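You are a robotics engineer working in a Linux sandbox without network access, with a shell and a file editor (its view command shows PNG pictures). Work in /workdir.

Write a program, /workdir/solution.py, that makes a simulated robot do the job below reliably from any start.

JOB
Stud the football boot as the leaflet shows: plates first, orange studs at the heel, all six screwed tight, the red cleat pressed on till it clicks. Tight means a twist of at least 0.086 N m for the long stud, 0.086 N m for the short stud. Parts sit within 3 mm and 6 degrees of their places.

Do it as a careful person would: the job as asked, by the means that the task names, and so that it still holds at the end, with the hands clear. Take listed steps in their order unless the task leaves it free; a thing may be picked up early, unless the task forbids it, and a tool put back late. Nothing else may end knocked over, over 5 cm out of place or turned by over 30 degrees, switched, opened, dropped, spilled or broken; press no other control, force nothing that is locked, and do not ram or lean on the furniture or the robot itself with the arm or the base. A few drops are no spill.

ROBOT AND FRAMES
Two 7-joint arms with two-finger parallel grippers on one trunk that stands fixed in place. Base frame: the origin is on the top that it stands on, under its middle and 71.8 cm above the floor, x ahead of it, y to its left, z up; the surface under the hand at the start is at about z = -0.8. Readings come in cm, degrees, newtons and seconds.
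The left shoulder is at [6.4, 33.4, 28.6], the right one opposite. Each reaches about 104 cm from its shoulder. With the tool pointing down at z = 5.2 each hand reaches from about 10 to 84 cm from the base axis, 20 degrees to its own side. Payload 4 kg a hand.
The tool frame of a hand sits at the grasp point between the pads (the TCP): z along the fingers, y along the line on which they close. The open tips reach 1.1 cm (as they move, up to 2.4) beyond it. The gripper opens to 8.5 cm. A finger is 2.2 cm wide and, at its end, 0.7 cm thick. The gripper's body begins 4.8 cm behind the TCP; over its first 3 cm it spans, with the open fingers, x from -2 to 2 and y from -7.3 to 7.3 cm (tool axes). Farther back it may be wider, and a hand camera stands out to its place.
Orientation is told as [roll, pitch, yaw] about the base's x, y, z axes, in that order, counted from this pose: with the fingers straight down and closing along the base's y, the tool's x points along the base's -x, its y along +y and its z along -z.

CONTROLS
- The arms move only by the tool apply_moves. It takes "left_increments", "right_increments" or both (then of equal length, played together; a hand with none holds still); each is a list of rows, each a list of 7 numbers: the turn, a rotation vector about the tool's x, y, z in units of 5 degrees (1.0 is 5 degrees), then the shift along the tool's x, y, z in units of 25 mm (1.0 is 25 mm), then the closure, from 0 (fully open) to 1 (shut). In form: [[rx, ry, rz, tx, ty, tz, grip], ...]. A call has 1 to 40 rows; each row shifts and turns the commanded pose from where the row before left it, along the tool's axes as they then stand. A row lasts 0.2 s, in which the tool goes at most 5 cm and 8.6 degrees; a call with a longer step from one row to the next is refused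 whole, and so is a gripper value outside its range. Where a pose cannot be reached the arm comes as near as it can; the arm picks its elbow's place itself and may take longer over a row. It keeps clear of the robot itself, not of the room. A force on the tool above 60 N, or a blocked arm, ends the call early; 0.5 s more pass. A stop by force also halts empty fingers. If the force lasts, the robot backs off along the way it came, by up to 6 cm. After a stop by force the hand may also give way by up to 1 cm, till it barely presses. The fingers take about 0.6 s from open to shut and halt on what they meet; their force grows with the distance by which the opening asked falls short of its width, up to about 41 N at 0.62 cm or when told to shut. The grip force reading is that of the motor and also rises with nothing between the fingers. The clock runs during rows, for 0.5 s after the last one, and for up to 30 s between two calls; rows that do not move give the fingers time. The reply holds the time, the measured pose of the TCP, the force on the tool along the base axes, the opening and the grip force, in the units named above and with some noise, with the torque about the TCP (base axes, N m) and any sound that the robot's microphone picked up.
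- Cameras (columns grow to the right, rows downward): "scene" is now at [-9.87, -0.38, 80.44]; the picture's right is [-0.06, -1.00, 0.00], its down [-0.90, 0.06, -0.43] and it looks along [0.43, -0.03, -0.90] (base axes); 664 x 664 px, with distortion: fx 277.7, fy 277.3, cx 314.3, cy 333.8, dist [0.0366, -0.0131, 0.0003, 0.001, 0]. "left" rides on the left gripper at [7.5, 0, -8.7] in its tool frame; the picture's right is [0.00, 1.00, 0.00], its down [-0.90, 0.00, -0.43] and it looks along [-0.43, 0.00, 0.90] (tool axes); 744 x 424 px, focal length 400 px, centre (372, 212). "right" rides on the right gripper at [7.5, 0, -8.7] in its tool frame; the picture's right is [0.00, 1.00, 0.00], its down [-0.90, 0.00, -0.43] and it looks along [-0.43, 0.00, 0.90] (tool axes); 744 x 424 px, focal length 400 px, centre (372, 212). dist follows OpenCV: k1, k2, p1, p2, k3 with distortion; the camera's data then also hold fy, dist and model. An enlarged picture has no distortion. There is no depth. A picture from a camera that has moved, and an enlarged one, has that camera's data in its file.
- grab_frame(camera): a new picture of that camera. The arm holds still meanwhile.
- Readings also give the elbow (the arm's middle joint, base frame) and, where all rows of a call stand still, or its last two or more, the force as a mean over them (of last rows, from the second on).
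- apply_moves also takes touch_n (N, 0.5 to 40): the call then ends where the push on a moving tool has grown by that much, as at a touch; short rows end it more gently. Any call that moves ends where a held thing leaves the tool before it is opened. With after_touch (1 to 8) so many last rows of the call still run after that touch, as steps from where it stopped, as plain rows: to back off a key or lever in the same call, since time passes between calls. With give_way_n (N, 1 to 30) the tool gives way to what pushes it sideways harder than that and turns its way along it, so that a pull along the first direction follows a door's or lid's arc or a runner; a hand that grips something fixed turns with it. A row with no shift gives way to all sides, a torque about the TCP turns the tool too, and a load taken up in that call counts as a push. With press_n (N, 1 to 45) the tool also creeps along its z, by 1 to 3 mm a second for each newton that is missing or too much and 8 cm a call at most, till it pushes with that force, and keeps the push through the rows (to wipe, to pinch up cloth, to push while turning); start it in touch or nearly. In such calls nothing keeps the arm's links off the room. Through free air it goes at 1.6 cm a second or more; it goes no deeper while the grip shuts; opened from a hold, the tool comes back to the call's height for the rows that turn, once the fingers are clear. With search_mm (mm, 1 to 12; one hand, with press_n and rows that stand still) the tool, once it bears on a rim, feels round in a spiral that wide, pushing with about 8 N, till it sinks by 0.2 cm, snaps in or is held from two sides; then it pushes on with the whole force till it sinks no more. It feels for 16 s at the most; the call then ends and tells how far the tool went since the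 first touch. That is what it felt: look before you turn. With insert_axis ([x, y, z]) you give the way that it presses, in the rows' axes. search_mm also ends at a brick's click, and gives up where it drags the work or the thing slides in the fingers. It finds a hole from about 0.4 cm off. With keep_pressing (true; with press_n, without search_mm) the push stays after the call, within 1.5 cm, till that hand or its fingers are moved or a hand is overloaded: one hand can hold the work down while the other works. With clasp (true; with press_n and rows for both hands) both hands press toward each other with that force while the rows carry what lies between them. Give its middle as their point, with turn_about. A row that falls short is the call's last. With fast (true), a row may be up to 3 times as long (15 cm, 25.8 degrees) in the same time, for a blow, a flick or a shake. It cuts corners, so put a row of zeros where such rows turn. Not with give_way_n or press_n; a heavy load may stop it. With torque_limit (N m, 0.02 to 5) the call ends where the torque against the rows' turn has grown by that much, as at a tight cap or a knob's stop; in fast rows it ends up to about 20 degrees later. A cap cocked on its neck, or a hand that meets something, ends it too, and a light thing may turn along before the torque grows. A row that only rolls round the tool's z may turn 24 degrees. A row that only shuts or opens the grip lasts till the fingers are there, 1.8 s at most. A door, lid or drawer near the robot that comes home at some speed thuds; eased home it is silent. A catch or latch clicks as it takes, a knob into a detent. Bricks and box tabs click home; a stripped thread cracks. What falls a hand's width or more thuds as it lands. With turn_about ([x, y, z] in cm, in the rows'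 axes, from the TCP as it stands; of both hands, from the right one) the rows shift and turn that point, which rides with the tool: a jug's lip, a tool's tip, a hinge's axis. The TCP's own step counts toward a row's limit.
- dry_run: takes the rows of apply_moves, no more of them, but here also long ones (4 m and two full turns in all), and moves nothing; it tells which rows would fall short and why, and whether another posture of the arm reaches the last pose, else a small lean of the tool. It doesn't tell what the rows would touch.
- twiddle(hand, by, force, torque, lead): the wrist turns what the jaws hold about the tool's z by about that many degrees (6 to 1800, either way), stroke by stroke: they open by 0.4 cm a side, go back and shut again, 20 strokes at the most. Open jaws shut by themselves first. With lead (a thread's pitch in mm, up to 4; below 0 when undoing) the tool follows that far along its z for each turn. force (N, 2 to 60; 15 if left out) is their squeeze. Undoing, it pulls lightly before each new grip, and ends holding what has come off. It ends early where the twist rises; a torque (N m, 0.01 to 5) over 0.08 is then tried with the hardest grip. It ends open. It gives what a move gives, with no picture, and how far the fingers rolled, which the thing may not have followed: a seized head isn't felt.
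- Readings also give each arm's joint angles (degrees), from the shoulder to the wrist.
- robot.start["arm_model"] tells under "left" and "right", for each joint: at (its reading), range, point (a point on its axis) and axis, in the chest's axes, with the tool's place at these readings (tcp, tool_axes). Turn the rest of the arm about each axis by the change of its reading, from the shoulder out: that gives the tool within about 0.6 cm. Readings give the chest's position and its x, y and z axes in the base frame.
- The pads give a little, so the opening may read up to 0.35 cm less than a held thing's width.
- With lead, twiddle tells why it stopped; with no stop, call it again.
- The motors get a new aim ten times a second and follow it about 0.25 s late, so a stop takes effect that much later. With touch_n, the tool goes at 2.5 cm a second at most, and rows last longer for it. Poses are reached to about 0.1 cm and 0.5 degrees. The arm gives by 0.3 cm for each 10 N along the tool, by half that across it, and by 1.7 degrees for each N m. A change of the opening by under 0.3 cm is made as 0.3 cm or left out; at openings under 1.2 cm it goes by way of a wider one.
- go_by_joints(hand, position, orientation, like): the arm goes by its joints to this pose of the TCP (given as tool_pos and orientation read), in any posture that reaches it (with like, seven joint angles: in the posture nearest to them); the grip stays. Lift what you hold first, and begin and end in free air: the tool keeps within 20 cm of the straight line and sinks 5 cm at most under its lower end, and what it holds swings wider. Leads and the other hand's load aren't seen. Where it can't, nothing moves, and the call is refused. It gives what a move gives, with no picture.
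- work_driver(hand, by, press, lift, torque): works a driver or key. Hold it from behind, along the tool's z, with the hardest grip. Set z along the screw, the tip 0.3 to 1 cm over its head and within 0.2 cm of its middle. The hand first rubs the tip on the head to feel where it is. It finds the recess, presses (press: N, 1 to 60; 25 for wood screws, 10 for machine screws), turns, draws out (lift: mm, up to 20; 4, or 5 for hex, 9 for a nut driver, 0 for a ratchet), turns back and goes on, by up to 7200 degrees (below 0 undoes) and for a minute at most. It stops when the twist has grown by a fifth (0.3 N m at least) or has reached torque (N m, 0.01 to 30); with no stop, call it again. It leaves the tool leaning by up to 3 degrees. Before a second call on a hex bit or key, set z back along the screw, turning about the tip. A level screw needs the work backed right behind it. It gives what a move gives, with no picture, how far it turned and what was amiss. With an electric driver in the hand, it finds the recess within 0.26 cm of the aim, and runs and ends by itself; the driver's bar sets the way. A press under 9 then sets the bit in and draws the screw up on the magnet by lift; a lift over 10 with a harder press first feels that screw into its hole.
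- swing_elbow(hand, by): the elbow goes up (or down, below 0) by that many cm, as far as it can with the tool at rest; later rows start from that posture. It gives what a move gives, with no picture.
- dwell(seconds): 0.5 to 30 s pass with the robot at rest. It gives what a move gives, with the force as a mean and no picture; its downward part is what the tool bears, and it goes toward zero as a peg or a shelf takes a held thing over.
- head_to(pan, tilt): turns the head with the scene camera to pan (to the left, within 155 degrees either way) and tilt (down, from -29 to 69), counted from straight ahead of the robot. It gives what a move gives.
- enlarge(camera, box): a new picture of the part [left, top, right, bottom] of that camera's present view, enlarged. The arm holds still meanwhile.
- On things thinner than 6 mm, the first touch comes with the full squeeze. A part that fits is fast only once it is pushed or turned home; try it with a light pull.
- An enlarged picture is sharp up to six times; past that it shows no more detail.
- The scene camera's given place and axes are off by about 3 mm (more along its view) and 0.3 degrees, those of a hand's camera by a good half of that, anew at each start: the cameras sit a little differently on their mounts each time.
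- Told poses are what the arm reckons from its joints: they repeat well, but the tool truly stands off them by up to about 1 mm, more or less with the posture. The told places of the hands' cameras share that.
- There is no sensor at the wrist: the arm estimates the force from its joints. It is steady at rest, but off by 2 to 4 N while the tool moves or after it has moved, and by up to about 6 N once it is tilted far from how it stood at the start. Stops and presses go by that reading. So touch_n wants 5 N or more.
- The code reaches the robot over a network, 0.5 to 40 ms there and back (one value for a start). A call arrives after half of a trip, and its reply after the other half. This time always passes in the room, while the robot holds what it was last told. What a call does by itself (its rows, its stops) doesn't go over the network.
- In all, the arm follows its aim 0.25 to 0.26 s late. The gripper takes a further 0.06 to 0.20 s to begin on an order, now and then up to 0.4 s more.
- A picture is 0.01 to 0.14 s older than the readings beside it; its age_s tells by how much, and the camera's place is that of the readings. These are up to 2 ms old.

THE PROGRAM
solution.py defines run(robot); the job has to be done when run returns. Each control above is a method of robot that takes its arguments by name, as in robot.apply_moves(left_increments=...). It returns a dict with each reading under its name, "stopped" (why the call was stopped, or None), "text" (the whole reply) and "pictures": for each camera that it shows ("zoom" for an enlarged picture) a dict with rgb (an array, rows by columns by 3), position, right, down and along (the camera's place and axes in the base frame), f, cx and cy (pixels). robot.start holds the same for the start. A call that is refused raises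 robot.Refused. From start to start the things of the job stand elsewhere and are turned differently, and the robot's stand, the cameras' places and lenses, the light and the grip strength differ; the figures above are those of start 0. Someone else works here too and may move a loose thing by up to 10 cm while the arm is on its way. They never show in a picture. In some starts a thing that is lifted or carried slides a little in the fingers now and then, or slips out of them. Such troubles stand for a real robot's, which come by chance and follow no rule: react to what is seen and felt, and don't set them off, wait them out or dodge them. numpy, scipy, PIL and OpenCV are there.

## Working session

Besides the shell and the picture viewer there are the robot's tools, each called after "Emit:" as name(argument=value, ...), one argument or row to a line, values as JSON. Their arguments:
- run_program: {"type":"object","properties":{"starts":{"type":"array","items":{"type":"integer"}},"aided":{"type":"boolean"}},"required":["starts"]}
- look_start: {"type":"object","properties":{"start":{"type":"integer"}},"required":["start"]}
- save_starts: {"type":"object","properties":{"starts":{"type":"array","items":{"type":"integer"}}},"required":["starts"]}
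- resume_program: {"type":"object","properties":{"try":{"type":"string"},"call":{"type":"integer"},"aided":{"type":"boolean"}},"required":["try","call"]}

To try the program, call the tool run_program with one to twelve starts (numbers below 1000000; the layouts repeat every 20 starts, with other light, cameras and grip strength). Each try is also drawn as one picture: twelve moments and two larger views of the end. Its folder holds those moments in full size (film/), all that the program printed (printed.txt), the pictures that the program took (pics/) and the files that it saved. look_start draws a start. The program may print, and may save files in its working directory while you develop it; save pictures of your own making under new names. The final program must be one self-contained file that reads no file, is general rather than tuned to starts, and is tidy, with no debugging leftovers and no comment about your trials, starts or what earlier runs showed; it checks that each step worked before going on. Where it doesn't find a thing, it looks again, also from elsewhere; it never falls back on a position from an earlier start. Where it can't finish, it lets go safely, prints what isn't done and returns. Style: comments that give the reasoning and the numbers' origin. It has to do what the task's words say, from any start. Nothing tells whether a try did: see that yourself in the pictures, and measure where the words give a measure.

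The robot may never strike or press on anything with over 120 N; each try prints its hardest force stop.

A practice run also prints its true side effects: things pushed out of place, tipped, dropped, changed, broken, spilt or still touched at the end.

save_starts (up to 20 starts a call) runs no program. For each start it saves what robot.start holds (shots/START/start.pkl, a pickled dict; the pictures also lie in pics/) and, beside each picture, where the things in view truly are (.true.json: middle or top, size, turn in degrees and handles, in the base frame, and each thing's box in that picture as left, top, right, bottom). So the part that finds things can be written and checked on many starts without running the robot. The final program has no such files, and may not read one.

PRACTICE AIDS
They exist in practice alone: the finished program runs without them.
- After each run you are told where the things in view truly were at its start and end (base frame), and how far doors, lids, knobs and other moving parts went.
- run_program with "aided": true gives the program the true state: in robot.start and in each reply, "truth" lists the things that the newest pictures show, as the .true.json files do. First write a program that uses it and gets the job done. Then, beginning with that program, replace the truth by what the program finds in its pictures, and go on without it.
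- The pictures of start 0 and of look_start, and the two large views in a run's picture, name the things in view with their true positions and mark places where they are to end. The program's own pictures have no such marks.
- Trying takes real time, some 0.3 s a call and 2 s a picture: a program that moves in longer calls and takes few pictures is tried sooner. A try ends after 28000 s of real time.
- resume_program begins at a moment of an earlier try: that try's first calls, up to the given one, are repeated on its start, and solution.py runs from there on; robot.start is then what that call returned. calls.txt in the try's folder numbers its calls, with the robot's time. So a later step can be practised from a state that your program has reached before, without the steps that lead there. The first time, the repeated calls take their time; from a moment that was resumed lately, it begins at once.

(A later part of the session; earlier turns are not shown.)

```bash
cd /workdir && grep -l -i crack runs/*/trace.txt | head; cat src/x_log.py; cat t60.py; grep -n "stroke\|STATE" runs/034_start301/notes.txt | tail -50 | cut -c1-260
```

```text
import pickle, time, traceback
np.set_printoptions(precision=2,suppress=True,linewidth=250)
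LOG=[]; TAG=['']; NOTES=[]; CALLS=[]; NOW=[0,0]
def note(*a):
    NOTES.append('%d %.0fs '%tuple(NOW)+' '.join(str(round(float(x),2)) if isinstance(x,(float,np.floating)) else ' '.join(str(x).replace('np.float64','').replace('array','').split()) for x in a))
class Spy:
    """Records pictures with poses for offline work."""
    def __init__(s,robot): s._r=robot; s.start=robot.start; s.Refused=robot.Refused; s.last=robot.start; s.truth=robot.start.get('truth'); s.n=0
    def near(s,p):
        if not s.truth: return ''
        t=min(s.truth,key=lambda t:np.linalg.norm(t['centre']-p)); return '%s %s y%s t%s'%(t['name'][:5],t['centre'],t.get('yaw'),t.get('tilt'))
    def __getattr__(s,name):
        f=getattr(s._r,name)
        def g(**kw):
            try: r=f(**kw)
            except s.Refused as e:
                note('REFUSED',name,e); raise
            s.n+=1
            if r.get('truth'): s.truth=r['truth']
            if name in('grab_frame','enlarge'):
                pic=dict(list(r['pictures'].values())[0]); pic['rgb']=cv2.imencode('.png',np.asarray(pic['rgb']))[1]
                LOG.append(dict(tag=TAG[0],n=s.n,cam=kw['camera'],pic=pic,truth=r.get('truth'),read={k:v for k,v in s.last.items() if k.startswith(('left','right','clock'))}))
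                CALLS.append('%d %s %s %s'%(s.n,name,kw['camera'],TAG[0]))
            else:
                s.last=r; h=kw.get('hand') or ('left' if 'left_increments' in kw else 'right')
                extra=[l[:330] for l in r['text'].split('\n') if not l.startswith(('left_','right_','chest','head','clock')) and 'joints allow' not in l]
                extra=['touch' if "as much as was asked" in l else l for l in extra if 'stops so far' not in l]
                CALLS.append(' '.join(map(str,[s.n,r['clock'],name[:5],h[0],len(kw.get(h+'_increments',[])),{k:v for k,v in kw.items() if k.endswith(('_n','_mm'))} or '',r[h+'_tool_pos'],r[h+'_orientation'],'F',r[h+'_force'],'T',r[h+'_wrist_torque'][2],'g',r[h+'_finger_gap'],r[h+'_gripper_force'],'q',np.round(r[h+'_joint angles']).astype(int).tolist(),s.near(np.array(r[h+'_tool_pos'])-[0,0,2]),extra or ''])).replace(', ',','))
                if [e for e in extra if e!='touch']: NOW[0]=s.n; note('TEXT',extra)
            NOW[:]=s.n,s.last['clock']
            return r
        return g
_run=run
STATES={}; STATE=None
SH=[SOLE,LEAFLET,STUD_BOARD,PLATE_BOARD]
def save_state(J):
    sc=J.scene
    STATES[J.robot.n]=pickle.dumps(dict(n=J.robot.n,hands=[{k:getattr(h,k) for k in('mount','white','aim_p','aim_R','opening','sole')} for h in J.hands],
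      scene={k:getattr(sc,k) for k in('table','mount','white')},places={SH.index(k):v for k,v in sc.places.items()},
      sites=[{k:getattr(s,k) for k in('filled','fast','done','turned','tries')} for s in sc.sites]))
_prep=Job.prepare
def prep(J):
    if not STATE: return _prep(J)
    import base64
    d=pickle.loads(base64.b64decode(STATE)); J.robot.n=d['n']
    for h,v in zip(J.hands,d['hands']): vars(h).update(v)
    for h,v in zip(J.scene.sites,d['sites']): vars(h).update(v)
    vars(J.scene).update(d['scene']); J.scene.places={SH[k]:v for k,v in d['places'].items()}
Job.prepare=prep
def saving(f):
    def g(J,*a):
        save_state(J); note('STATE',f.__name__); return f(J,*a)
    return g
Job.fit=saving(Job.fit); Job.is_on=saving(Job.is_on)
def run(robot):
    robot=Spy(robot); t0=time.time()
    try: _run(robot)
    except Exception: print('\n'.join(l for l in traceback.format_exc().split('\n') if '^^' not in l)[-450:])
    st={k:v for k,v in robot.start.items() if k!='pictures'}
    pickle.dump(dict(start=st,log=LOG),open('log.pkl','wb'))
    pickle.dump(STATES,open('states.pkl','wb'))
    open('notes.txt','w').write('\n'.join(NOTES)+'\n'); open('trace.txt','w').write('\n'.join(CALLS)+'\n')
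    print('clock',robot.last['clock'],'real',round(time.time()-t0),'cpu',round(time.process_time()))
import re,glob,sys,numpy as np,collections
G=collections.defaultdict(list)
for r in sorted(glob.glob('runs/034_*')+glob.glob('runs/028_*')):
    T={int(l.split()[0]):l for l in open(r+'/trace.txt')}
    S=[l for l in open(r+'/notes.txt') if ' stroke ' in l or ' SITE ' in l]+['0 SITE ']; free=[]; hard=[]; site=''
    for a in S:
        if ' SITE ' in a:
            if hard and free:
                base=np.mean(free[-20:]); G['sd'].append(np.std(free[-20:]))
                for k,t in hard: G[k].append(t-base)
                if all(k=='walk' for k,t in hard): G['per walked stud'].append(np.mean([t for k,t in hard])-base)
            free=[];hard=[]; continue
        m=re.search(r'stroke (\d+) \[(.*?)\] (\S+) \[(.*?)\]',a); g=eval('['+m[2]+']'); d=np.array(m[4].split(),float); n=int(a.split()[0])
        ts=[float(re.search(r' T (\S+)',T[k])[1]) for k in range(n-len(g)+2,n+1)]
        if g[-1]-min(g)>0.065 and g[-1]>1.7: hard.append(('forced',ts[-1]))
        elif np.hypot(*d[:2])>0.28: hard.append(('walk',ts[-1]))
        elif len(g)>2 and int(m[1])<2180: free+=ts
for k,v in G.items(): print(k,len(v),np.round([np.mean(v),np.std(v),np.std(v)/len(v)**.5],3))
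print(np.round(sorted(G['per walked stud']),2))
338:1094 1942s stroke 2024 [1.73, 1.73, 1.67, 1.67, 1.67] 25.2 [ 0.03 -0.04 0.05] [-1.1 -2.8 1.3] short [22.2, -5.8, 16.0] y0.0 t0
339:1102 1952s stroke 2072 [1.73, 1.73, 1.73, 1.67, 1.67] 27.2 [ 0.03 -0.05 0.01] [-0.6 -2.1 0.8] short [22.2, -5.8, 16.0] y-45.0 t0
340:1110 1961s stroke 2121 [1.73, 1.67, 1.67, 1.67, 1.67] 25.1 [-0.01 -0.04 -0.02] [0. 0. 1.6] short [22.2, -5.8, 16.0] y-89.0 t0
341:1118 1971s stroke 2169 [1.73, 1.67, 1.67, 1.67, 1.67] 27.7 [-0.01 -0.04 -0.02] [-0.1 -2.9 0.7] short [22.2, -5.8, 16.0] y-135.0 t0
342:1126 1981s stroke 2218 [1.73, 1.67, 1.67, 1.67, 1.67] 25.5 [-0.01 -0.05 -0.03] [-0.4 -4.2 4.1] short [22.2, -5.8, 16.0] y-180.0 t0
343:1134 1990s stroke 2266 [1.73, 1.67, 1.67, 1.67, 1.67] 25.8 [-0.02 -0.28 -0.02] [ 0.1 -6.7 -1.4] short [22.1, -6.0, 16.0] y141.0 t0
344:1140 1997s stroke 2290 [1.67, 1.67, 1.73] 28.0 [-0.07 -0.31 -0.07] [-1.3 -6.8 -0.3] short [21.9, -6.3, 16.0] y124.0 t0
345:1147 2005s stroke 2327 [1.8, 1.73, 1.73, 1.76] 28.1 [ 0.12 -0.42 -0.11] [ 1.6 -8.3 1.1] short [21.6, -6.5, 16.0] y120.0 t0
346:1153 2012s stroke 2351 [1.8, 1.76, 1.67] 26.6 [ 0.17 -0.3 -0.08] [ 1.3 -6.3 0.4] short [21.8, -6.8, 16.0] y115.0 t0
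347:1156 2016s STATE is_on
352:1167 2033s STATE fit
386:1241 2164s STATE is_on
389:1252 2185s stroke 270 [1.67, 1.67] 20.1 [-0.09 0.09 -0.02] [-4.1 1. 0.6] short [25.9, -6.4, 16.4] y166.0 t0
390:1257 2199s stroke 540 [1.64, 1.67] 17.0 [-0.12 0.1 -0.07] [-4.2 3.3 0.6] short [25.9, -6.4, 16.4] y-104.0 t0
391:1262 2214s stroke 810 [1.64, 1.67] 17.2 [ 0.02 -0.04 -0.04] [-1.8 0.7 -0.1] short [25.9, -6.4, 16.3] y-14.0 t0
392:1268 2223s stroke 859 [1.8, 1.8] 21.3 [ 0. -0.03 0.01] [-2.1 -2.2 -0.2] short [25.9, -6.4, 16.3] y-62.0 t0
393:1273 2231s stroke 907 [1.8, 1.8] 23.9 [-0.01 -0.05 -0.01] [-1.2 -1.1 0.6] short [25.9, -6.4, 16.3] y-111.0 t0
394:1278 2240s stroke 956 [1.8, 1.8] 24.1 [-0.03 -0.05 -0.06] [-1.1 -0.4 0. ] short [25.9, -6.4, 16.3] y-160.0 t0
395:1283 2248s stroke 1004 [1.76, 1.76] 24.2 [ 0.01 -0.04 0.03] [-1.8 -1.2 0.6] short [25.9, -6.4, 16.3] y152.0 t0
396:1288 2256s stroke 1053 [1.76, 1.76] 24.9 [ 0. -0.04 -0.01] [-0.9 -1.5 0.5] short [25.9, -6.4, 16.2] y102.0 t0
397:1293 2264s stroke 1101 [1.73, 1.73] 20.4 [ 0.02 -0.06 -0.02] [-1.2 -1.4 0.3] short [25.9, -6.4, 16.2] y53.0 t0
398:1298 2271s stroke 1150 [1.67, 1.67] 25.3 [-0.02 -0.02 0.05] [-2.5 -1.6 0.3] short [25.9, -6.4, 16.2] y3.0 t0
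399:1303 2278s stroke 1198 [1.67, 1.67] 26.1 [ 0.03 -0.05 -0. ] [-1.3 -2.5 0.3] short [25.9, -6.4, 16.2] y-44.0 t0
400:1308 2286s stroke 1247 [1.67, 1.67] 26.7 [ 0.02 -0.06 -0.01] [-1.8 -2. 2. ] short [25.9, -6.4, 16.2] y-90.0 t0
401:1313 2293s stroke 1295 [1.73, 1.67] 25.1 [ 0.02 -0.03 0.01] [-1.4 0.2 -0.5] short [25.9, -6.4, 16.2] y-135.0 t0
402:1318 2300s stroke 1344 [1.73, 1.67] 25.5 [ 0.02 -0.05 -0.01] [-1.2 -1.2 1.1] short [25.9, -6.4, 16.2] y179.0 t0
403:1323 2308s stroke 1392 [1.73, 1.67] 24.5 [ 0.05 -0.05 0.01] [-1.4 -0.3 -0.4] short [25.9, -6.4, 16.2] y134.0 t0
404:1328 2315s stroke 1441 [1.73, 1.67] 24.9 [ 0.05 -0.07 0. ] [ 1.5 -1.2 1. ] short [25.9, -6.4, 16.2] y90.0 t0
405:1333 2322s stroke 1490 [1.73, 1.67] 25.3 [ 0.02 -0.03 0.03] [-1.7 -1.9 0.3] short [25.9, -6.4, 16.2] y44.0 t0
406:1338 2330s stroke 1538 [1.73, 1.67] 27.8 [ 0. -0.03 0.02] [-0.9 -2.2 0.5] short [25.9, -6.4, 16.1] y-1.0 t0
407:1343 2337s stroke 1587 [1.73, 1.67] 25.1 [ 0.04 -0.06 0.01] [ 0.2 -2.7 1.1] short [25.9, -6.4, 16.1] y-46.0 t0
408:1348 2344s stroke 1635 [1.73, 1.67] 25.9 [ 0.05 -0.08 0.01] [ 2.1 -3.6 0.5] short [25.9, -6.4, 16.1] y-90.0 t0
409:1353 2351s stroke 1684 [1.73, 1.67] 25.3 [ 0.02 -0.06 0.01] [ 1.7 -2. 0.4] short [25.9, -6.4, 16.1] y-136.0 t0
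410:1358 2359s stroke 1732 [1.73, 1.67] 27.2 [ 0.03 -0.03 0.02] [ 0.8 -1.8 -0.4] short [25.9, -6.4, 16.1] y179.0 t0
411:1363 2366s stroke 1781 [1.73, 1.67] 25.4 [ 0.03 -0.06 0.01] [ 1.4 -3.5 0.4] short [25.9, -6.4, 16.1] y134.0 t0
412:1368 2374s stroke 1829 [1.73, 1.67] 25.2 [ 0.05 -0.04 -0.01] [ 0.1 -3.9 1.5] short [25.9, -6.4, 16.1] y90.0 t0
413:1373 2382s stroke 1878 [1.67, 1.67] 27.7 [ 0.05 -0.03 0.02] [ 1.4 -3.2 0.1] short [25.9, -6.4, 16.1] y45.0 t0
414:1378 2389s stroke 1926 [1.73, 1.67] 25.4 [ 0.04 -0.05 0.01] [ 2.1 -3.5 0.7] short [25.9, -6.4, 16.1] y-1.0 t0
415:1383 2396s stroke 1975 [1.73, 1.67] 25.5 [ 0.03 -0.05 0.02] [ 1.7 -1.4 0.9] short [25.9, -6.4, 16.1] y-45.0 t0
416:1391 2406s stroke 2024 [1.67, 1.67, 1.67, 1.67, 1.67] 27.2 [ 0.04 -0.06 0.01] [ 0.3 -1.1 0.7] short [25.9, -6.4, 16.0] y-90.0 t0
417:1399 2415s stroke 2072 [1.67, 1.67, 1.67, 1.67, 1.67] 25.4 [ 0.01 -0.06 0.02] [-1. -1. 0.5] short [25.9, -6.4, 16.0] y-135.0 t0
418:1407 2425s stroke 2121 [1.67, 1.67, 1.67, 1.67, 1.67] 26.2 [-0.01 -0.01 0.01] [-1. -1.1 0.3] short [25.9, -6.4, 16.0] y180.0 t0
419:1415 2435s stroke 2169 [1.73, 1.67, 1.67, 1.67, 1.67] 25.6 [-0.02 -0.03 0. ] [-2.6 -2.5 0.6] short [25.9, -6.4, 16.0] y135.0 t0
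420:1423 2444s stroke 2218 [1.67, 1.67, 1.67, 1.67, 1.67] 27.9 [-0.03 -0.05 -0.02] [-1.6 -0.6 1.6] short [25.9, -6.4, 16.0] y90.0 t0
421:1431 2454s stroke 2266 [1.73, 1.67, 1.67, 1.64, 1.67] 25.4 [ 0.01 -0.14 -0.02] [-0.1 -4.3 1.9] short [25.9, -6.6, 16.0] y49.0 t0
422:1437 2461s stroke 2290 [1.67, 1.67, 1.67] 27.5 [ 0.09 -0.36 -0.06] [ 1.6 -6.9 1.3] short [25.9, -6.8, 16.0] y30.0 t0
423:1442 2467s stroke 2303 [1.8, 1.76] 28.9 [ 0.13 -0.27 -0.04] [ 2.6 -4.8 0.7] short [25.9, -7.0, 16.0] y29.0 t0
424:1448 2473s stroke 2327 [1.8, 1.76, 1.67] 27.0 [ 0.1 -0.4 -0.06] [ 2.9 -6.5 1. ] short [25.9, -7.3, 16.0] y25.0 t0
425:1454 2480s stroke 2351 [1.8, 1.8, 1.73] 28.1 [ 0.15 -0.4 0. ] [ 2.7 -7.5 0.3] short [25.8, -7.6, 16.0] y20.0 t0
426:1457 2483s STATE is_on
```

```bash
cd /workdir && cat src/d_things.py && cat src/j_job.py
```

```text
# ---------------------------------------------------------------- the things, measured in cm

def slab(outline, bottom, top):
    """Corners of a flat solid from the (x, half width) pairs of its outline."""
    return np.array([[x, side * y, z] for x, y in outline for side in (-1, 1) for z in (bottom, top)])


def placed(solids, R, t):
    return [solid @ R.T + t for solid in solids]


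# The boot's frame has its origin on the sole at the cleat's peg, and x toward the toe.
SOLE_HEIGHT = 14.93
SEAT = 0.12     # plates and cleat sit this much above the bare sole
POST_HEIGHT = 1.1
PEG_HEIGHT = 0.6
PLATE_THICKNESS = 0.3
PITCH = 0.08    # of the studs' M5 thread
THREAD = 0.5    # a stud slips over its post till it is this far above the plate; the rest is thread
BEAD = 0.15     # the cleat slips over its peg till it is this far above the sole; the rest needs a push
RIB_HEIGHT = 1.1
SOLE = Shape([
    slab([(-10.54, 1.19), (-9.84, 2.48), (-9.4, 2.73), (-7.3, 3.07), (-1.72, 2.48), (0, 1)], -0.05, 0),
    slab([(-3, 1), (-1.72, 2.48), (3.13, 3.88), (6.15, 3.86), (11.1, 3.06), (12.72, 1.27)], -0.05, 0),
    slab([(-11.2, 0.5), (-10.5, 1.9), (-9, 2.8), (-6, 3), (0, 2.95)], -1.1, -0.5),
    slab([(-1, 2.8), (5, 4.35), (8, 4.55), (10.5, 4.1), (12.5, 2.8), (13.7, 0.9)], -1.1, -0.5),
], spacing=0.4)
POST = lathe([(0.25, 0), (0.25, POST_HEIGHT - 0.1), (0.15, POST_HEIGHT)], 16)
PEG = lathe([(0.4, PEG_HEIGHT - 0.14), (0.4, PEG_HEIGHT - 0.09), (0.3, PEG_HEIGHT)], 16)
# Under the sole: the upper, the stand's column and its base.
BOOT_BODY = [np.vstack([slab([(-11.2, 1.5), (-9, 3), (5, 4.5), (10.5, 4.3), (13.7, 1.8)], -3.5, -0.1),
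                        slab([(-10, 2.5), (0, 2.5)], -9, -8)]),
             lathe([(2.9, -SOLE_HEIGHT), (2.9, -8)], 12) + [-6, 0, 0],
             box([-9, 11], [-6, 6], [-SOLE_HEIGHT, 1.2 - SOLE_HEIGHT])]
# An A3 sheet that leans back by 29 degrees; the origin is the middle of its foot.
LEAFLET = Shape([[[x, y, z] for x, z in ((0, 0), (14.8, 26.4), (14.9, 26.3)) for y in (-21, 21)]],
                spacing=1.0)
LEAFLET_PRINT = np.array([[x, y, z] for x, z in ((1.1, 2), (14.8, 26.4)) for y in (-21, 21)])
LEAFLET_BODY = np.vstack([LEAFLET.corners, box([19.3], [-21, 21], [0])])
BOARD_HEIGHT = 0.8
BLOCK_HEIGHT = 1.2      # the plates lie ready on blocks on their board
BLOCKS = [box([-1.65, 1.65], [-0.85, 0.85], [0, BLOCK_HEIGHT - 0.05]) + [x, y, BOARD_HEIGHT]
          for x, y in ((0, 4), (-5, -4), (5, -4))]
STUD_BOARD = Shape([box([-10, 10], [-9.5, 9.5], [0, BOARD_HEIGHT])], spacing=0.6)
PLATE_BOARD = Shape([box([-10, 10], [-7.5, 7.5], [0, BOARD_HEIGHT])], spacing=0.6)


# Spun by `spin` from closing along a part's y, the jaws find it `width` wide between the heights in `band`.
Grip = collections.namedtuple("Grip", "spin width band")


class Kind:
    """A sort of part. Its frame has the origin under its middle.

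    colour picks its pixels, see View.coloured; the limits lie halfway between the parts'
    colours and those of wood and table. rests gives the tilts at which it can lie, and for each
    how far off it may be let go: well short of where its middle would tip over an edge.
    """

    spins = range(0, 360, 15)       # the turns about its axis that leave it the same to the jaws

    def __init__(self, name, colour, shape, grips, rests):
        self.name, self.colour, self.shape, self.grips, self.rests = name, colour, shape, grips, rests
        self.height = shape.corners[:, 2].max()
        self.radius = np.linalg.norm(shape.corners[:, :2], axis=1).max()


class Plate(Kind):
    """A plate with holes at y = +-half and a rib between them; it belongs at x on the sole."""

    spins = 0, 180

    def __init__(self, name, colour, x, half):
        self.x, self.half = x, half
        solids = [box([-1.3, 1.3], [-half - 1, half + 1], [0, PLATE_THICKNESS]),
                  box([-1.3, 1.3], [-0.37, 0.37], [PLATE_THICKNESS, RIB_HEIGHT])]
        holes = [(np.array([0, y, z]), 0.33, up) for y in (-half, half) for z, up in ((0, -1), (PLATE_THICKNESS, 1))]
        grips = Grip(0, 0.8, (PLATE_THICKNESS, RIB_HEIGHT)), Grip(90, 2.6, (0, RIB_HEIGHT))
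        super().__init__(name, colour, Shape(solids, holes), grips, {0: 70, 180: 15})


class Stud(Kind):
    """A coloured hexagon with rounded corners under a bare metal cone."""

    def __init__(self, name, colour, collar, height):
        ring = [min(0.9, 0.83 / np.cos(np.radians(wrap(a, 60)))) * level(a)
                for corner in range(30, 360, 60) for a in (corner - 8, corner, corner + 8)]
        solids = [np.vstack([ring, ring + collar * UP]), lathe([(0.8, collar), (0.53, height)])]
        shape = Shape(solids, [(np.zeros(3), 0.3, -1)], spacing=0.1)
        super().__init__(name, colour, shape, [Grip(0, 1.7, (0, collar))], {0: 30, 90: 10, 115: 20})


class Lump(Kind):
    """A part just as it lies, to be pinched from any side and moved to where there is more room."""

    spins = 0, 180

    def __init__(self, kind, solids):
        shape = Shape(solids)
        band = tuple(shape.corners[:, 2].max() * np.array([0.25, 0.75]))
        grips = [Grip(spin, round(2 * np.abs(shape.corners @ level(spin + 90)).max(), 1), band)
                 for spin in range(0, 180, 15)]
        super().__init__(kind.name, kind.colour, shape, [grip for grip in grips if grip.width < 4], {0: 10})


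GREEN = Plate("green plate", lambda u, v, grey: (u < -0.22) & (v > 0) & (v < -1.1 * u), 10.0, 2.1)
BLUE = Plate("blue plate", lambda u, v, grey: (u < -0.1) & (v < -0.15), 4.4, 2.7)
BLACK = Plate("black plate", lambda u, v, grey: (abs(u) < 0.09) & (abs(v) < 0.13) & (grey < 135), -7.6, 1.95)
CLEAT = Kind("red cleat",
             lambda u, v, grey: (u > np.minimum(0.6, 0.95 - grey / 250)) & (v > -0.03) & (v < 0.7 * u - 0.05),
             Shape([lathe([(1.1, 0), (1.1, 0.85), (0.55, 1.6)], 32)], [(np.zeros(3), 0.42, -1)]),
             [Grip(0, 2.2, (0, 0.85))], {0: 45, 126: 7})
LONG = Stud("long stud", lambda u, v, grey: (v > 0.5) & (u > 0.2 + 0.14 * v) & (u < 0.45 + 0.3 * v), 1.2, 2.0)
SHORT = Stud("short stud", lambda u, v, grey: (v > 0.38 + u) & (u > 0) & (u < 0.17 + 0.15 * v), 0.84, 1.5)


# ---------------------------------------------------------------- the job

HOVER = 2.8     # drawn back this far along the fingers, a part does not hide its post from the hand's camera


class Job:
    def __init__(self, robot):
        self.robot = robot
        self.hands = [Hand(robot, "right"), Hand(robot, "left")]
        self.scene = Scene(robot)
        self.grasp = None       # the grasp in force, if a hand holds a part
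        self.failed = []        # the grasps that did not work
        self.troubles = Trouble, robot.Refused

    # ------------------------------------------------------------ getting about

    def park(self, but=None):
        for hand in sorted(self.hands, key=lambda hand: hand.aim_p[2]):
            if hand is not but:
                hand.park()

    def go(self, hand, p, R, way=UP):
        """Go to a pose from above. The way across is the lowest clear one, so nothing can fall far."""
        self.park(but=hand)
        obstacles = self.scene.obstacles()
        posture = hand.chain.posture(p, R)
        for z in (9, OVER_BOOT, 25, 28, CRUISE):
            z = max(z, p[2], min(hand.aim_p[2], CRUISE))
            start, end = above(hand.aim_p, max(z, hand.aim_p[2]), hand.way), above(p, z, way)
            goal = hand.chain.lifted(posture, p, R, z, way)
            if goal is not None and obstacles.is_clear(hand.route(start, end, R, goal)):
                break
        else:
            # The way round by the parking place leads over everything.
            if not self.grasp:
                hand.park()
        hand.travel(end, R, goal)
        if p[2] < SOLE_HEIGHT:
            # Down among the things on the table, not all of which are known, the hand goes by feel.
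            if z > OVER_BOOT:
                hand.move(above(p, OVER_BOOT, way), R)
            hand.way = way
            hand.move(p, R, step=0.5, touch_n=15)
        elif np.linalg.norm(hand.aim_p - p) > 0.2:
            hand.move(p, R)
        if np.linalg.norm(hand.p - p) > 0.6:
            raise Trouble(f"the {hand.name} hand was stopped on its way")

    def survey(self):
        self.park()
        self.scene.survey()

    # ------------------------------------------------------------ the boot

    def find_boot(self, hand):
        scene = self.scene
        middle = scene.boot[:3]
        self.go(hand, *looking_at(middle, hand.easy_yaw(middle, scene.boot[3] + 90), CRUISE + 3))
        if not scene.find(hand.look(), SOLE, range(0, 360, 3), 0.5):
            raise Trouble("the boot is not where it was")

    def touch(self, hand, point, opening, above):
        """The height at which the finger tips meet something within `above` cm of a point on the boot."""
        R = down(hand.easy_yaw(point, self.scene.boot[3] + 90))
        self.go(hand, point + (TIP + above + 2) * UP, R)
        hand.set_jaws(opening)
        hand.move(point + (TIP + above) * UP, R)
        if not hand.feel(2 * above):
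            raise Trouble("the fingers met nothing")
        return hand.p[2] - TIP

    def calibrate(self, hand):
        """Feel the sole's height, and learn how the hand's camera truly sits on its mount.

        The posts must come out at the same places from three sides and from higher up.
        """
        TAG[0] = "cal"  #DEV
        scene = self.scene
        self.find_boot(hand)
        hand.sole = self.touch(hand, scene.on_boot(ARCH), 1.3, above=1.3)
        scene.set_sole(hand.sole)
        hand.rise(5)
        hand.set_jaws(WIDE_OPEN)
        pins = Shape(scene.pins(), spacing=0.08)
        marks = np.array([pin.mean(0) for pin in pins.solids])
        views, seen = [], []
        for side, height in ((0, 28), (-100, 10), (0, 10), (100, 10)):
            middle = scene.on_boot(marks.mean(0))
            self.go(hand, *looking_at(middle, hand.easy_yaw(middle) + side, hand.sole + height))
            view = hand.look(middle, 16)
            # As yet the camera may show the boot up to 1.5 cm too near or too far.
            x, share = max((scene.sight_boot(view, lift, 0.5) for lift in np.linspace(-1.5, 1.5, 7)),
                           key=lambda sight: sight[1])
            note("pin", x, x - scene.boot, share)  #DEV
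            if share < 0.4:
                raise Trouble("the boot's posts are not to be made out")
            views.append(view)
            seen.append(view.project(marks @ turn(UP, x[3]).T + x[:3]))
            scene.places[SOLE] = np.r_[x[:2], hand.sole, x[3]]

        def locate(x, view):
            R, eye = view.corrected(x[4:])
            return R.T @ turn(UP, x[3]), R.T @ (x[:3] - eye)

        def misses(x):
            out = [view.pixels(placed([marks], *locate(x, view))[0]) - pixels for view, pixels in zip(views, seen)]
            return np.r_[np.ravel(out), (x - told) / spread]

        # The mount is off by about 0.2 cm, more along the view, and 0.2 degrees.
        told, spread = np.r_[scene.boot, np.zeros(6)], np.array([1, 1, FIXED, 3, 0.2, 0.2, 0.7, 0.2, 0.2, 0.2])
        x = least_squares(misses, told).x
        for shape in (Shape(SOLE.solids[:2] + pins.solids), pins):
            x, shares = fit_edges([(view, shape, locate) for view in views], x, spread, [0.1, 0.07, 0.06, 0.06])
        note("cal", hand.name, x, shares)  #DEV
        if not shares.min() > 0.35:
            raise Trouble("the pictures of the boot do not agree")
        scene.places[SOLE], hand.mount = x[:4], x[4:]
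        hand.white = scene.white_in(views[0])

    def prepare(self):
        scene = self.scene
        self.survey()
        by_head, view = scene.boot[:3], scene.views[0]
        for hand in self.hands:
            if not hand.mount.any():
                self.calibrate(hand)
        error = scene.boot[:3] - view.on_level(view.project(by_head), scene.boot[2])
        note("head error", error, scene.white, [h.white for h in self.hands])  #DEV
        if np.linalg.norm(error) < 2:
            scene.mount[:3] += error @ view.R

    # ------------------------------------------------------------ fetching a part

    def viewpoints(self, hand, spot):
        """Two poses, best at right angles, from which the hand's camera sees a spot; or none."""
        obstacles, poses = self.scene.obstacles(), {}
        for yaw in range(0, 360, 20):
            p, R = looking_at(spot, yaw, CRUISE)
            if obstacles.in_sight(spot, p + R @ CAMERA) and min(obstacles.room(p, R, WIDE_OPEN)) > 4:
                q = hand.chain.posture(p, R)
                if q is not None and min(arm.reach(p) for arm in self.hands) > 19:
                    poses[yaw] = p, R, strain(hand, q)
        pair = min(((a, b) for a, b in itertools.combinations(poses, 2) if abs(wrap(a - b)) >= 40), default=(),
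                   key=lambda ab: abs(abs(wrap(ab[0] - ab[1])) - 90) / 40 + poses[ab[0]][2] + poses[ab[1]][2])
        return [poses[yaw][:2] for yaw in pair]

    def measure(self, kind, spot):
        """Look at a spot from two sides. Gives the part there, or None, and the views."""
        for hand in nearer_first(self.hands, spot):
            views = []
            for pose in self.viewpoints(hand, spot):
                self.go(hand, *pose)
                if hand.opening < WIDE_OPEN:
                    hand.set_jaws(WIDE_OPEN)
                views.append(hand.look(spot, 5 + 2 * kind.radius))
            if views:
                return (measure_plate if isinstance(kind, Plate) else measure_round)(views, kind, spot), views
        return None, []

    def spots_to_try(self, kind):
        """Spots where the head saw the kind's colour; then those seen by a hand, from all round the boot."""
        scene = self.scene
        yield from scene.likely_spots(kind)[:4]
        for offset in ([12, 0, 0], [0, -22, 0], [0, 22, 0], [-12, 0, 0], [0, -44, 0], [0, 44, 0]):
            at = at_height(scene.boot, scene.table) + offset
            hand = nearer_first(self.hands, at)[0]
            self.go(hand, *looking_at(at, hand.easy_yaw(at), CRUISE))
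            hand.set_jaws(WIDE_OPEN)
            scene.spot_parts(hand.look())
            yield from scene.likely_spots(kind)[:3]

    def examine(self, kind, spot):
        """Measure what is at a spot and note it in the scene. Gives the part there, or None, and the views."""
        scene = self.scene
        TAG[0] = "measure " + kind.name  #DEV
        part, views = self.measure(kind, spot)
        # The edge of the boot's black stand can pass for the black plate.
        if part is None or distance(scene.obstacles().large, [part.middle])[0] < 0.4:
            scene.false.append((kind, spot))
            scene.loose = [item for item in scene.loose if item[1] is not spot]
            return None, views
        part = scene.grounded(part)
        scene.single_out(spot, part)
        return part, views

    def find_part(self, kind):
        TAG[0] = "survey"  #DEV
< truncated lines 306-321 >
...losing along the boot keeps the fingers off the plate's rib.
            heading = hand.easy_yaw(self.scene.on_boot(site.at), heading + 90)
        return turn(UP, heading) @ grasp.hold.R

    def pick(self, grasp, views):
        """Close on the part and lift it. Gives the part in the tool's frame."""
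        hand, part, kind = grasp.hand, grasp.part, grasp.part.kind
        TAG[0] = "pick " + kind.name  #DEV
        self.park(but=hand)
        hand.set_jaws(grasp.opening)
        self.go(hand, grasp.p + 4 * grasp.way, grasp.R, grasp.way)
        # A last look from near: someone may have moved the part meanwhile.
        lean = FIXED if part.tilt < 0.01 else 2
        near = hand.look(part.middle, 4 + 2 * kind.radius)
        now, share = fit_part(views + [near], part, [0.2, 0.2, 0.2, lean, lean, 5], [0.2, 0.12, 0.07, 0.07])
        note("near", now.middle, now.middle - part.middle, share, colour_share(near, now))  #DEV
        if share < 0.13 or colour_share(near, now) < 0.3:
            raise Trouble(f"the {kind.name} is no longer where it was")
        now = self.scene.grounded(now).shifted((hand.sole - self.scene.boot[2]) * UP)
        p = grasp.p + now.middle - part.middle
        hand.settle(p + (kind.height + 0.3) * hand.way, grasp.R)
        # Where the fingers have been stopped short before, a shallower hold has to do.
        short = 0.45 if self.scene.setbacks(part.middle) else 0.25
        if hand.feel(hand.p[2] - p[2], step=0.15) and hand.p[2] - p[2] > short:
            raise Trouble(f"the fingers met something beside the {kind.name}")
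        hand.set_jaws(0.0)
        note("closed", hand.p - p, hand.gap)  #DEV
        if isinstance(kind, Lump):
            grasp.width = max(hand.gap, 1.0)
        if not hand.holds(grasp.width):
            hand.set_jaws(grasp.opening)
            raise Trouble(f"the fingers missed the {kind.name}")
        # The closing jaws have squared the part up and centred it between them.
        held = Part(kind, grasp.hold.R.T, hand.R.T @ (now.t - hand.p) * [1, 0, 1])
        self.grasp = grasp
        # The parts weigh next to nothing: one that pulls back is caught on the boot.
        if hand.move(hand.aim_p + 1.5 * hand.way, step=0.25, touch_n=12):
            self.let_go(0.65)
            raise Trouble(f"the {kind.name} is stuck")
        return held

    def set_down(self):
        """Lower the held part till it touches, however it has shifted in the fingers, and let go."""
        grasp, hand = self.grasp, self.grasp.hand
        p, R, way = grasp.release
        if not hand.is_empty():
            self.go(hand, p + 1.5 * way, R, way)
        if not hand.is_empty() and hand.feel(1.6, step=0.08):
            hand.rise(0.05)
        note("set down", hand.p - p, hand.gap)  #DEV
        self.let_go(1.5)
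        hand.rise(3, step=1.0)

    def let_go(self, play):
        self.grasp.hand.set_jaws(self.grasp.width + play)
        self.grasp = None

    def liking(self, site, obstacles, hand, grasp):
        """Marks against a grasp that is like one that failed, or that would strain the arm over the site."""
        mark = sum(4 * (abs(other.R[:, 1] @ grasp.R[:, 1]) > 0.9) + 3 * (other.R[:, 2] @ grasp.R[:, 2] > 0.97)
                   for other in self.failed if np.linalg.norm(other.part.middle - grasp.part.middle) < 1.5)
        if not grasp.hold.direct:
            return -mark
        p, R = self.scene.on_boot(site.at) + (TIP + 1) * UP, self.tool_over(hand, site, grasp)
        room = min(obstacles.room(p + height * UP, R, grasp.opening)[1] for height in (4, 10))
        q = obstacles.posture(hand, p, R) if room > 1.5 else None
        return -np.inf if q is None else -mark - strain(hand, q)

    def push(self, hand, p, R, way, shift):
        """Put the shut fingers down behind a part and push it along, till it meets something at the latest."""
        note("push", hand.name, p, R[:, 2], way, shift)  #DEV
        hand.set_jaws(0.0)
        self.go(hand, p + 1.5 * way, R, way)
        if hand.feel(1.7, step=0.08):
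            hand.rise(0.05)
        hand.move(hand.aim_p + shift, step=0.25, touch_n=12)
        note("pushed", hand.p - p)  #DEV
        hand.rise(3, step=1.0)

    def make_room(self, part, planner):
        """Push away a part that cannot be got, in another way each time.

        The first time, and where no push seems possible, see from near what really lies around it.
        """
        pushes = list(itertools.islice(planner.pushes(part), self.scene.setbacks(part.middle)))
        if pushes:
            return self.push(*pushes[-1])
        for kind, spot in list(self.scene.loose):
            if np.linalg.norm(spot - part.middle) < 7 + kind.radius:
                self.examine(kind, spot)

    def fetch(self, site):
        """Take a part for the site in a direct hold; one that has fallen over is stood up first."""
        kind, scene = site.kind, self.scene
        for _ in range(6):
            part, views = self.find_part(kind)
            obstacles = scene.obstacles()
            planner = Planner(scene, self.hands, functools.partial(self.liking, site, obstacles))
            grasp = planner.plan(part) or planner.plan(part.as_lump())
            grasp and note("grasp", grasp.hand.name, grasp.p, grasp.R[:, 2], grasp.R[:, 0], grasp.worth, grasp.opening, {k: v for k, v in vars(grasp.hold).items() if k not in ("R", "grip")}, obstacles.way_in(grasp.p, grasp.R, grasp.opening), grasp.release and (grasp.release[0], grasp.release[1][:, 2]))  #DEV
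            try:
                if grasp is None or scene.setbacks(part.middle) == 3:
                    self.make_room(part, planner)
                    raise Trouble(f"the fingers cannot get at the {kind.name}")
                held = self.pick(grasp, views)
            except Trouble:
                scene.awkward.append(part.middle)
                self.failed += [grasp] if grasp else []
                raise
            if grasp.hold.direct:
                return held
            self.set_down()
        raise Trouble(f"the {kind.name} does not stay upright")

    # ------------------------------------------------------------ putting it on

    def line_up(self, site, held):
        """Hover over the site and see in one picture how the part sits in the fingers and where the posts are.

        Gives the tool's pose that would have the part seated, the part in the tool's frame, and its colour_share.
        """
        scene, grasp, hand, kind = self.scene, self.grasp, self.grasp.hand, site.kind
        TAG[0] = "hover " + kind.name  #DEV

        def seated():
            R = self.tool_over(hand, site, grasp)
            return scene.on_boot(site.at) - R @ held.t, R

        for _ in range(4):
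            p, R = seated()
            if hand.holds(grasp.width):
                self.go(hand, p + (POST_HEIGHT - site.at[2]) * UP - HOVER * R[:, 2], R)
            if not hand.holds(grasp.width):
                raise Trouble(f"the {kind.name} has slipped in the fingers")
            view = hand.look(scene.on_boot(site.at) + 1.5 * UP, 10)
            guess = held.moved(hand.R, hand.p)
            part = fit_held(view, guess, hand.R)
            held, share = part.moved(hand.R.T, -hand.R.T @ hand.p), colour_share(view, part)
            note("in hand", hand.R.T @ (part.t - guess.t), part.middle, share, hand.gap, self.robot.near(part.middle))  #DEV
            view.paint(view.free, part.solids, 0, 0.1 * view.scale(part.t))
            if not scene.pin_boot(view, hand.sole):
                self.find_boot(hand)
            elif np.linalg.norm(seated()[0] - p) < 0.5:
                return *seated(), held, share
        raise Trouble("the boot's posts are not to be made out")

    def put_on(self, site, held):
        """Lower the part over its posts or peg as far as it goes by itself, and let go."""
        grasp, hand, kind = self.grasp, self.grasp.hand, site.kind
        top = (PEG_HEIGHT if kind is CLEAT else POST_HEIGHT) - site.at[2]
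        rest = THREAD if site.plate else BEAD if kind is CLEAT else 0
        p, R, held, share = self.line_up(site, held)

        def is_straight():
            """A stud that has met the post's rim may tip over in the fingers; its cone then hides its colour."""
            part = held.moved(hand.R, hand.p)
            view = hand.look(part.middle, 10)
            note("straight", share, colour_share(view, fit_held(view, part, hand.R)))  #DEV
            return colour_share(view, fit_held(view, part, hand.R)) > 0.55 * share

        # The hole finds the post from 1.2 mm off. Along the pads, where pictures tell least, a new try aims anew.
        nudge = (0, -0.09, 0.09)[site.tries % 3] * level(heading_of(R[:, 0]))
        site.tries += 1
        hand.settle(p + nudge + (top + 0.3) * UP, R)
        note("settled", (hand.p - p) @ turn(UP, heading_of(R[:, 0])))  #DEV
        hand.feel(0.7)
        note("touch", (hand.p - p) @ turn(UP, heading_of(R[:, 0])), self.robot.near(p - 2 * UP))  #DEV
        if not (hand.p[2] - p[2] < top - 0.05 and hand.is_caught() and is_straight()):
            # Should the part have taken after all, it would lift the boot: so it is drawn back by feel.
            if not hand.feel(-1.0) and hand.holds(grasp.width):
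                raise Trouble(f"the {kind.name} did not go on")
        if hand.p[2] - p[2] > rest + 0.1:
            hand.feel(hand.p[2] - p[2] - rest + 0.15)
        note("down", hand.p - p, self.robot.near(p - 2 * UP))  #DEV
        self.let_go(0.65)
        site.filled = True
        hand.rise(2.5, step=1.0)

    def is_on(self, hand, site):
        """Look whether the part is at its site, and where the boot now is."""
        scene = self.scene
        TAG[0] = "check " + site.kind.name  #DEV
        for _ in range(2):
            at = scene.on_boot(site.at)
            self.go(hand, *looking_at(at, hand.easy_yaw(at, scene.boot[3] + 90), at[2] + 10))
            hand.set_jaws(WIDE_OPEN)
            view = hand.look(at, 14)
            whole = view.free.copy()
            view.paint(view.free, site.part.moved(*scene.pose(SOLE)).solids, 0, 0.3 * view.scale(at))
            if scene.pin_boot(view, hand.sole):
                break
            self.find_boot(hand)
        else:
            raise Trouble("the boot is not to be made out from near")
        view.free, guess = whole, site.part.moved(*scene.pose(SOLE))
        part, share = fit_part([view], guess, [0.3, 0.3, FIXED, FIXED, FIXED, 20 if site.plate else 3],
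                               [0.3, 0.2, 0.1, 0.07])
        note("is on", part.t - guess.t, share, colour_share(view, part), self.robot.near(part.middle))  #DEV
        return np.linalg.norm(part.t - guess.t) < 0.3 and share > 0.3 and colour_share(view, part) > 0.25

    def confirm(self, hand, site):
        if not self.is_on(hand, site):
            site.clear()
            raise Trouble(f"the {site.name} is not in its place")

    def top_of(self, site):
        return self.scene.on_boot(site.at) + site.kind.height * UP

    def press_home(self, hand, site):
        """Push on the cleat's top with the shut fingers; push fits take up to 45 N."""
        self.touch(hand, self.top_of(site), 0.0, above=0.8)
        for force in (25, 45, 45):
            if not any(arm.clicked for arm in self.hands):
                hand.press(force)
        hand.rise(3)
        if not any(arm.clicked for arm in self.hands):
            raise Trouble("the cleat did not click")

    def check_seat(self, hand, site):
        """Feel whether the part is right down; at worst it would stand 1 cm higher, on top of the posts."""
        excess = self.touch(hand, self.top_of(site), 0.0, above=1.2) - self.top_of(site)[2]
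        note("height", excess)  #DEV
        hand.rise(3)
        if excess > 0.2:
            site.fast, site.filled = False, not isinstance(site.kind, Plate)
            raise Trouble(f"the {site.name} stands {10 * excess:.1f} mm too high")

    def fit(self, site):
        hand = self.hands[0]
        if not site.filled:
            held = self.fetch(site)
            hand = self.grasp.hand
            for arm in self.hands:
                arm.clicked = False
            self.put_on(site, held)
        self.confirm(hand, site)
        if site.plate and not site.fast:
            hand.set_jaws(Spanner.LOOSE)
            post = self.scene.on_boot(site.at)
            self.go(hand, post + (TIP + 3) * UP, down(hand.easy_yaw(post)))
            Spanner(hand, self.scene, site).tighten()
            site.fast = True
            self.confirm(hand, site)
        if site.kind is CLEAT and not site.fast:
            self.press_home(hand, site)
            site.fast = True
        self.check_seat(hand, site)
        site.done = True

    def make_safe(self):
        """Put down whatever is still held: where it came from, or else on what is under it."""
        for _ in range(3):
            if self.grasp:
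                with contextlib.suppress(*self.troubles):
                    self.grasp.hand.rise(3)
                    self.set_down()
        if self.grasp:
            self.grasp.hand.feel(self.grasp.hand.p[2] - TIP - self.scene.table, step=0.08)
            self.let_go(1.5)

    # ------------------------------------------------------------ the whole job

    def persist(self, step, *arguments):
        """Try a step several times. Gives None once it has worked, else what went wrong last."""
        for _ in range(5):
            try:
                self.make_safe()
                return step(*arguments)
            except self.troubles as trouble:
                reason = str(trouble)
                print("T:", re.sub("the |fingers|plate|out of|is to be seen|where it was", "", reason[:150]), end=";")  #DEV
                note("TROUBLE", reason)  #DEV
        return reason

    def run(self):
        sites = self.scene.sites
        unprepared = self.persist(self.prepare)
        reasons = dict.fromkeys(sites, unprepared or "its plate is missing")
        plates = {site.kind: site for site in sites if isinstance(site.kind, Plate)}
        for _, step in itertools.groupby(sites, lambda site: type(site.kind)):
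            # Each step gets a second round, since taking one part away may have made room at another.
            for site in list(step) * 2:
                if sites.index(site) in SKIP or 0 <= STOP < sites.index(site): continue  #DEV
                if not (unprepared or site.done or site.plate and not plates[site.plate].done):
                    note("SITE", site.name)  #DEV
                    reasons[site] = self.persist(self.fit, site)
        unparked = self.persist(self.park)
        for site in sites:
            if sites.index(site) in SKIP or 0 <= STOP < sites.index(site): continue  #DEV
            if not site.done:
                print(f"Not done: the {site.name} ({reasons[site]}).")
        if unparked:
            print(f"Not done: taking the hands away ({unparked}).")


def run(robot):
    Job(robot).run()
```

```bash
cd /workdir && cat > t61.py <<'E'
import re,glob,sys,numpy as np
for r in sorted(glob.glob('runs/034_*')+glob.glob('runs/028_*')):
    T={int(l.split()[0]):l for l in open(r+'/trace.txt')}
    S=[l for l in open(r+'/notes.txt') if ' stroke ' in l or ' SITE ' in l]+['0 SITE ']; rows=[]; k=0
    for a in S:
        if ' SITE ' in a:
            if rows:
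                k+=1
                if k>=5:
                    tot=rows[0][0]; out=[]
                    for p,q in zip(rows,rows[1:]):
                        cmd=q[0]-p[0]; d=(p[1]-q[1]-cmd+180)%360-180+cmd; tot+=d; out.append((tot,q))
                    n=rows[-1][4]; t=T[n].split()
                    print(r[5:],k,t[3],rows[-1][5],' | '.join('%d %s %.2f,%.2f'%(t_,''.join(str(int(round((g-1.6)/0.033))) for g in q[2]),*q[3][:2]) for t_,q in out[-4:]))
            rows=[]; continue
        m=re.search(r'stroke (\d+) \[(.*?)\] (\S+) \[(.*?)\].* (\[.*?\]) y(\S+)',a)
        rows.append((int(m[1]),float(m[6]),eval('['+m[2]+']'),np.array(m[4].split(),float),int(a.split()[0]),m[5].replace(' ','')))
E
python t61.py
```

```text
028_start0 5 r [21.5,-9.3,15.3] 2162 22 -0.05,-0.30 | 2173 522 -0.00,-0.31 | 2179 652 0.07,-0.42 | 2182 664 0.09,-0.41
028_start0 6 r [25.7,-9.9,15.3] 2104 22222 -0.02,0.01 | 2149 22222 -0.03,0.03 | 2187 22224 -0.05,-0.14 | 2192 25 0.07,-0.29
028_start102 5 r [23.1,-2.3,15.7] 2096 32222 -0.00,-0.04 | 2140 32222 -0.05,-0.05 | 2180 32222 -0.16,-0.29 | 2191 235 -0.06,-0.26
028_start102 6 r [27.1,-3.8,15.7] 2097 22222 0.01,-0.01 | 2142 22222 0.03,-0.00 | 2184 22222 -0.00,-0.09 | 2208 2225 -0.02,-0.32
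028_start104 5 r [23.2,-7.0,15.3] 2196 53 0.03,-0.34 | 2170 66 0.01,-0.35 | 2179 566 0.08,-0.42 | 2185 23 -0.00,-0.30
028_start104 6 r [27.4,-7.8,15.3] 2108 33333 -0.03,0.02 | 2155 55533 0.00,0.02 | 2184 53223 0.00,-0.10 | 2193 23 0.02,-0.28
028_start105 5 r [29.5,-5.4,15.2] 2100 42222 0.01,0.00 | 2145 42222 -0.02,0.00 | 2184 42222 0.01,-0.07 | 2190 14 0.06,-0.23
028_start105 6 r [32.8,12.1,15.5] 1621 66 -0.04,0.05 | 1891 66 -0.03,0.01 | 2159 6666666666666666666666666 -0.03,0.07 | 2179 664245 0.05,0.26
028_start106 5 r [24.8,-8.4,15.2] 2119 66666 0.00,-0.06 | 2167 66666 0.01,-0.18 | 2186 5665 0.04,-0.38 | 2199 225 0.04,-0.39
028_start106 6 r [29.0,-8.7,15.2] 2110 66666 -0.00,-0.05 | 2156 66666 0.04,-0.13 | 2164 654 0.16,-0.31 | 2172 56 0.16,-0.27
028_start108 5 r [22.7,-1.6,15.9] 2106 55555 0.00,-0.04 | 2154 66666 0.00,-0.06 | 2172 6652 0.06,-0.39 | 2190 445 0.00,-0.32
028_start108 6 r [27.0,-1.8,15.9] 2125 66666 0.00,0.04 | 2169 66666 0.05,-0.04 | 2183 666 0.15,-0.26 | 2195 245 0.16,-0.29
028_start111 5 r [22.3,-2.2,15.5] 2141 44222 -0.03,-0.04 | 2169 4222 -0.09,-0.33 | 2185 556 -0.07,-0.38 | 2194 225 -0.02,-0.37
028_start111 6 r [26.5,-3.5,15.5] 2113 42222 -0.03,0.05 | 2158 42222 -0.07,0.05 | 2196 42224 -0.01,-0.32 | 2205 246 0.06,-0.35
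028_start112 5 r [25.7,-8.7,15.7] 2099 22222 0.01,-0.03 | 2143 22222 -0.00,-0.03 | 2184 22222 -0.13,-0.34 | 2194 235 -0.09,-0.34
028_start112 6 r [29.6,-11.1,15.7] 2200 52 0.03,-0.36 | 2200 52 0.09,-0.41 | 2204 523 -0.01,-0.39 | 2206 63 0.10,-0.31
028_start119 5 r [27.4,-6.3,15.8] 2199 52 0.15,-0.35 | 2198 52 0.15,-0.30 | 2199 52 0.09,-0.31 | 2199 52 0.11,-0.31
028_start119 6 r [27.3,11.4,16.1] 1603 22 0.03,0.00 | 1873 22 0.01,-0.03 | 2143 2222222222222222222222222 0.03,0.01 | 2187 222235 0.03,0.21
034_start301 5 r [21.8,-6.8,16.0] 2189 42222 -0.02,-0.28 | 2206 224 -0.07,-0.31 | 2210 6445 0.12,-0.42 | 2215 652 0.17,-0.30
034_start301 6 r [25.8,-7.6,16.0] 2206 222 0.09,-0.36 | 2207 65 0.13,-0.27 | 2211 652 0.10,-0.40 | 2216 664 0.15,-0.40
034_start303 5 r [17.3,-5.3,16.0] 2181 222 -0.03,-0.32 | 2187 65 -0.04,-0.30 | 2194 665 0.07,-0.46 | 2201 566 0.10,-0.35
034_start303 6 r [21.4,-6.8,16.0] 2192 22 0.06,-0.32 | 2193 42 0.04,-0.40 | 2194 52 0.12,-0.31 | 2197 525 0.08,-0.39
034_start307 5 r [27.4,-7.2,15.5] 2101 22222 -0.02,-0.07 | 2146 22222 -0.03,-0.06 | 2187 22222 -0.10,-0.30 | 2201 225 -0.06,-0.30
034_start307 6 r [31.7,-7.6,15.5] 2073 22222 -0.02,-0.01 | 2118 22222 -0.04,-0.01 | 2161 22222 0.06,-0.07 | 2184 2225 0.04,-0.30
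034_start309 5 r [27.7,-9.9,16.0] 2096 22222 0.01,-0.05 | 2143 22222 0.01,-0.07 | 2179 22224 -0.14,-0.34 | 2191 246 -0.01,-0.31
034_start309 6 r [31.9,-11.9,16.0] 2195 52 0.12,-0.31 | 2194 52 0.12,-0.36 | 2195 52 0.13,-0.33 | 2194 52 0.18,-0.27
034_start310 5 r [21.9,-14.1,15.6] 2172 2222 -0.10,-0.29 | 2183 5665 -0.03,-0.35 | 2172 5422 -0.06,-0.42 | 2178 56 0.01,-0.18
034_start310 6 r [26.1,-14.4,15.6] 2092 22222 -0.00,-0.00 | 2137 22222 0.01,-0.00 | 2178 22122 0.02,-0.20 | 2190 225 0.01,-0.29
034_start313 5 r [23.7,-13.4,15.7] 2106 55555 0.03,-0.07 | 2155 66666 -0.02,-0.07 | 2180 6665 0.04,-0.36 | 2191 345 0.05,-0.24
034_start313 6 r [28.0,-13.3,15.7] 2075 43333 -0.01,0.03 | 2121 43333 -0.05,0.02 | 2163 44331 0.03,-0.04 | 2193 33345 -0.06,-0.22
034_start314 5 r [25.2,-4.0,15.4] 2142 22222 0.01,-0.10 | 2171 2222 -0.05,-0.32 | 2185 556 -0.07,-0.36 | 2197 245 -0.05,-0.34
034_start314 6 r [29.4,-4.6,15.4] 2098 44442 0.00,-0.03 | 2146 22222 0.00,-0.04 | 2188 22222 -0.03,-0.20 | 2193 24 0.08,-0.24
034_start315 5 r [25.8,-3.3,15.9] 2178 5555 -0.04,-0.41 | 2182 552 0.11,-0.30 | 2163 5555 0.04,-0.41 | 2184 2235 0.08,-0.37
034_start315 6 r [30.2,-4.4,15.9] 2203 55 0.21,-0.31 | 2205 55 0.19,-0.30 | 2209 55 0.15,-0.32 | 2210 553 0.17,-0.33
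034_start316 5 r [22.3,-4.1,15.9] 2109 22222 0.00,-0.08 | 2154 22222 -0.02,-0.10 | 2193 22223 -0.03,-0.37 | 2210 225 -0.02,-0.29
034_start316 6 r [26.5,-4.7,15.9] 2104 22222 -0.01,0.07 | 2150 22222 -0.00,0.04 | 2191 22222 -0.01,-0.16 | 2212 2335 0.01,-0.33
034_start317 5 r [20.2,-12.3,15.4] 2169 222 -0.06,-0.32 | 2175 652 -0.00,-0.35 | 2180 664 0.06,-0.37 | 2183 56 0.13,-0.28
034_start317 6 r [24.4,-12.8,15.4] 2100 42222 0.01,-0.09 | 2144 42222 0.00,-0.08 | 2182 42224 0.00,-0.24 | 2195 245 0.03,-0.34
034_start318 5 r [24.0,-3.4,15.8] 2199 524 0.18,-0.28 | 2200 64 0.19,-0.27 | 2200 64 0.26,-0.31 | 2199 64 0.28,-0.33
034_start318 6 r [28.3,-3.7,15.8] 2101 22222 -0.06,0.03 | 2146 22222 -0.07,0.04 | 2186 22122 0.04,-0.13 | 2192 14 0.19,-0.31
034_start319 5 r [22.9,-3.6,15.8] 2123 66666 -0.02,-0.04 | 2166 55556 -0.03,-0.28 | 2177 665 0.12,-0.28 | 2184 356 0.16,-0.22
034_start319 6 r [27.1,-4.8,15.8] 2194 23 0.11,-0.32 | 2198 22 0.06,-0.32 | 2200 51 0.11,-0.35 | 2202 515 0.09,-0.31
```

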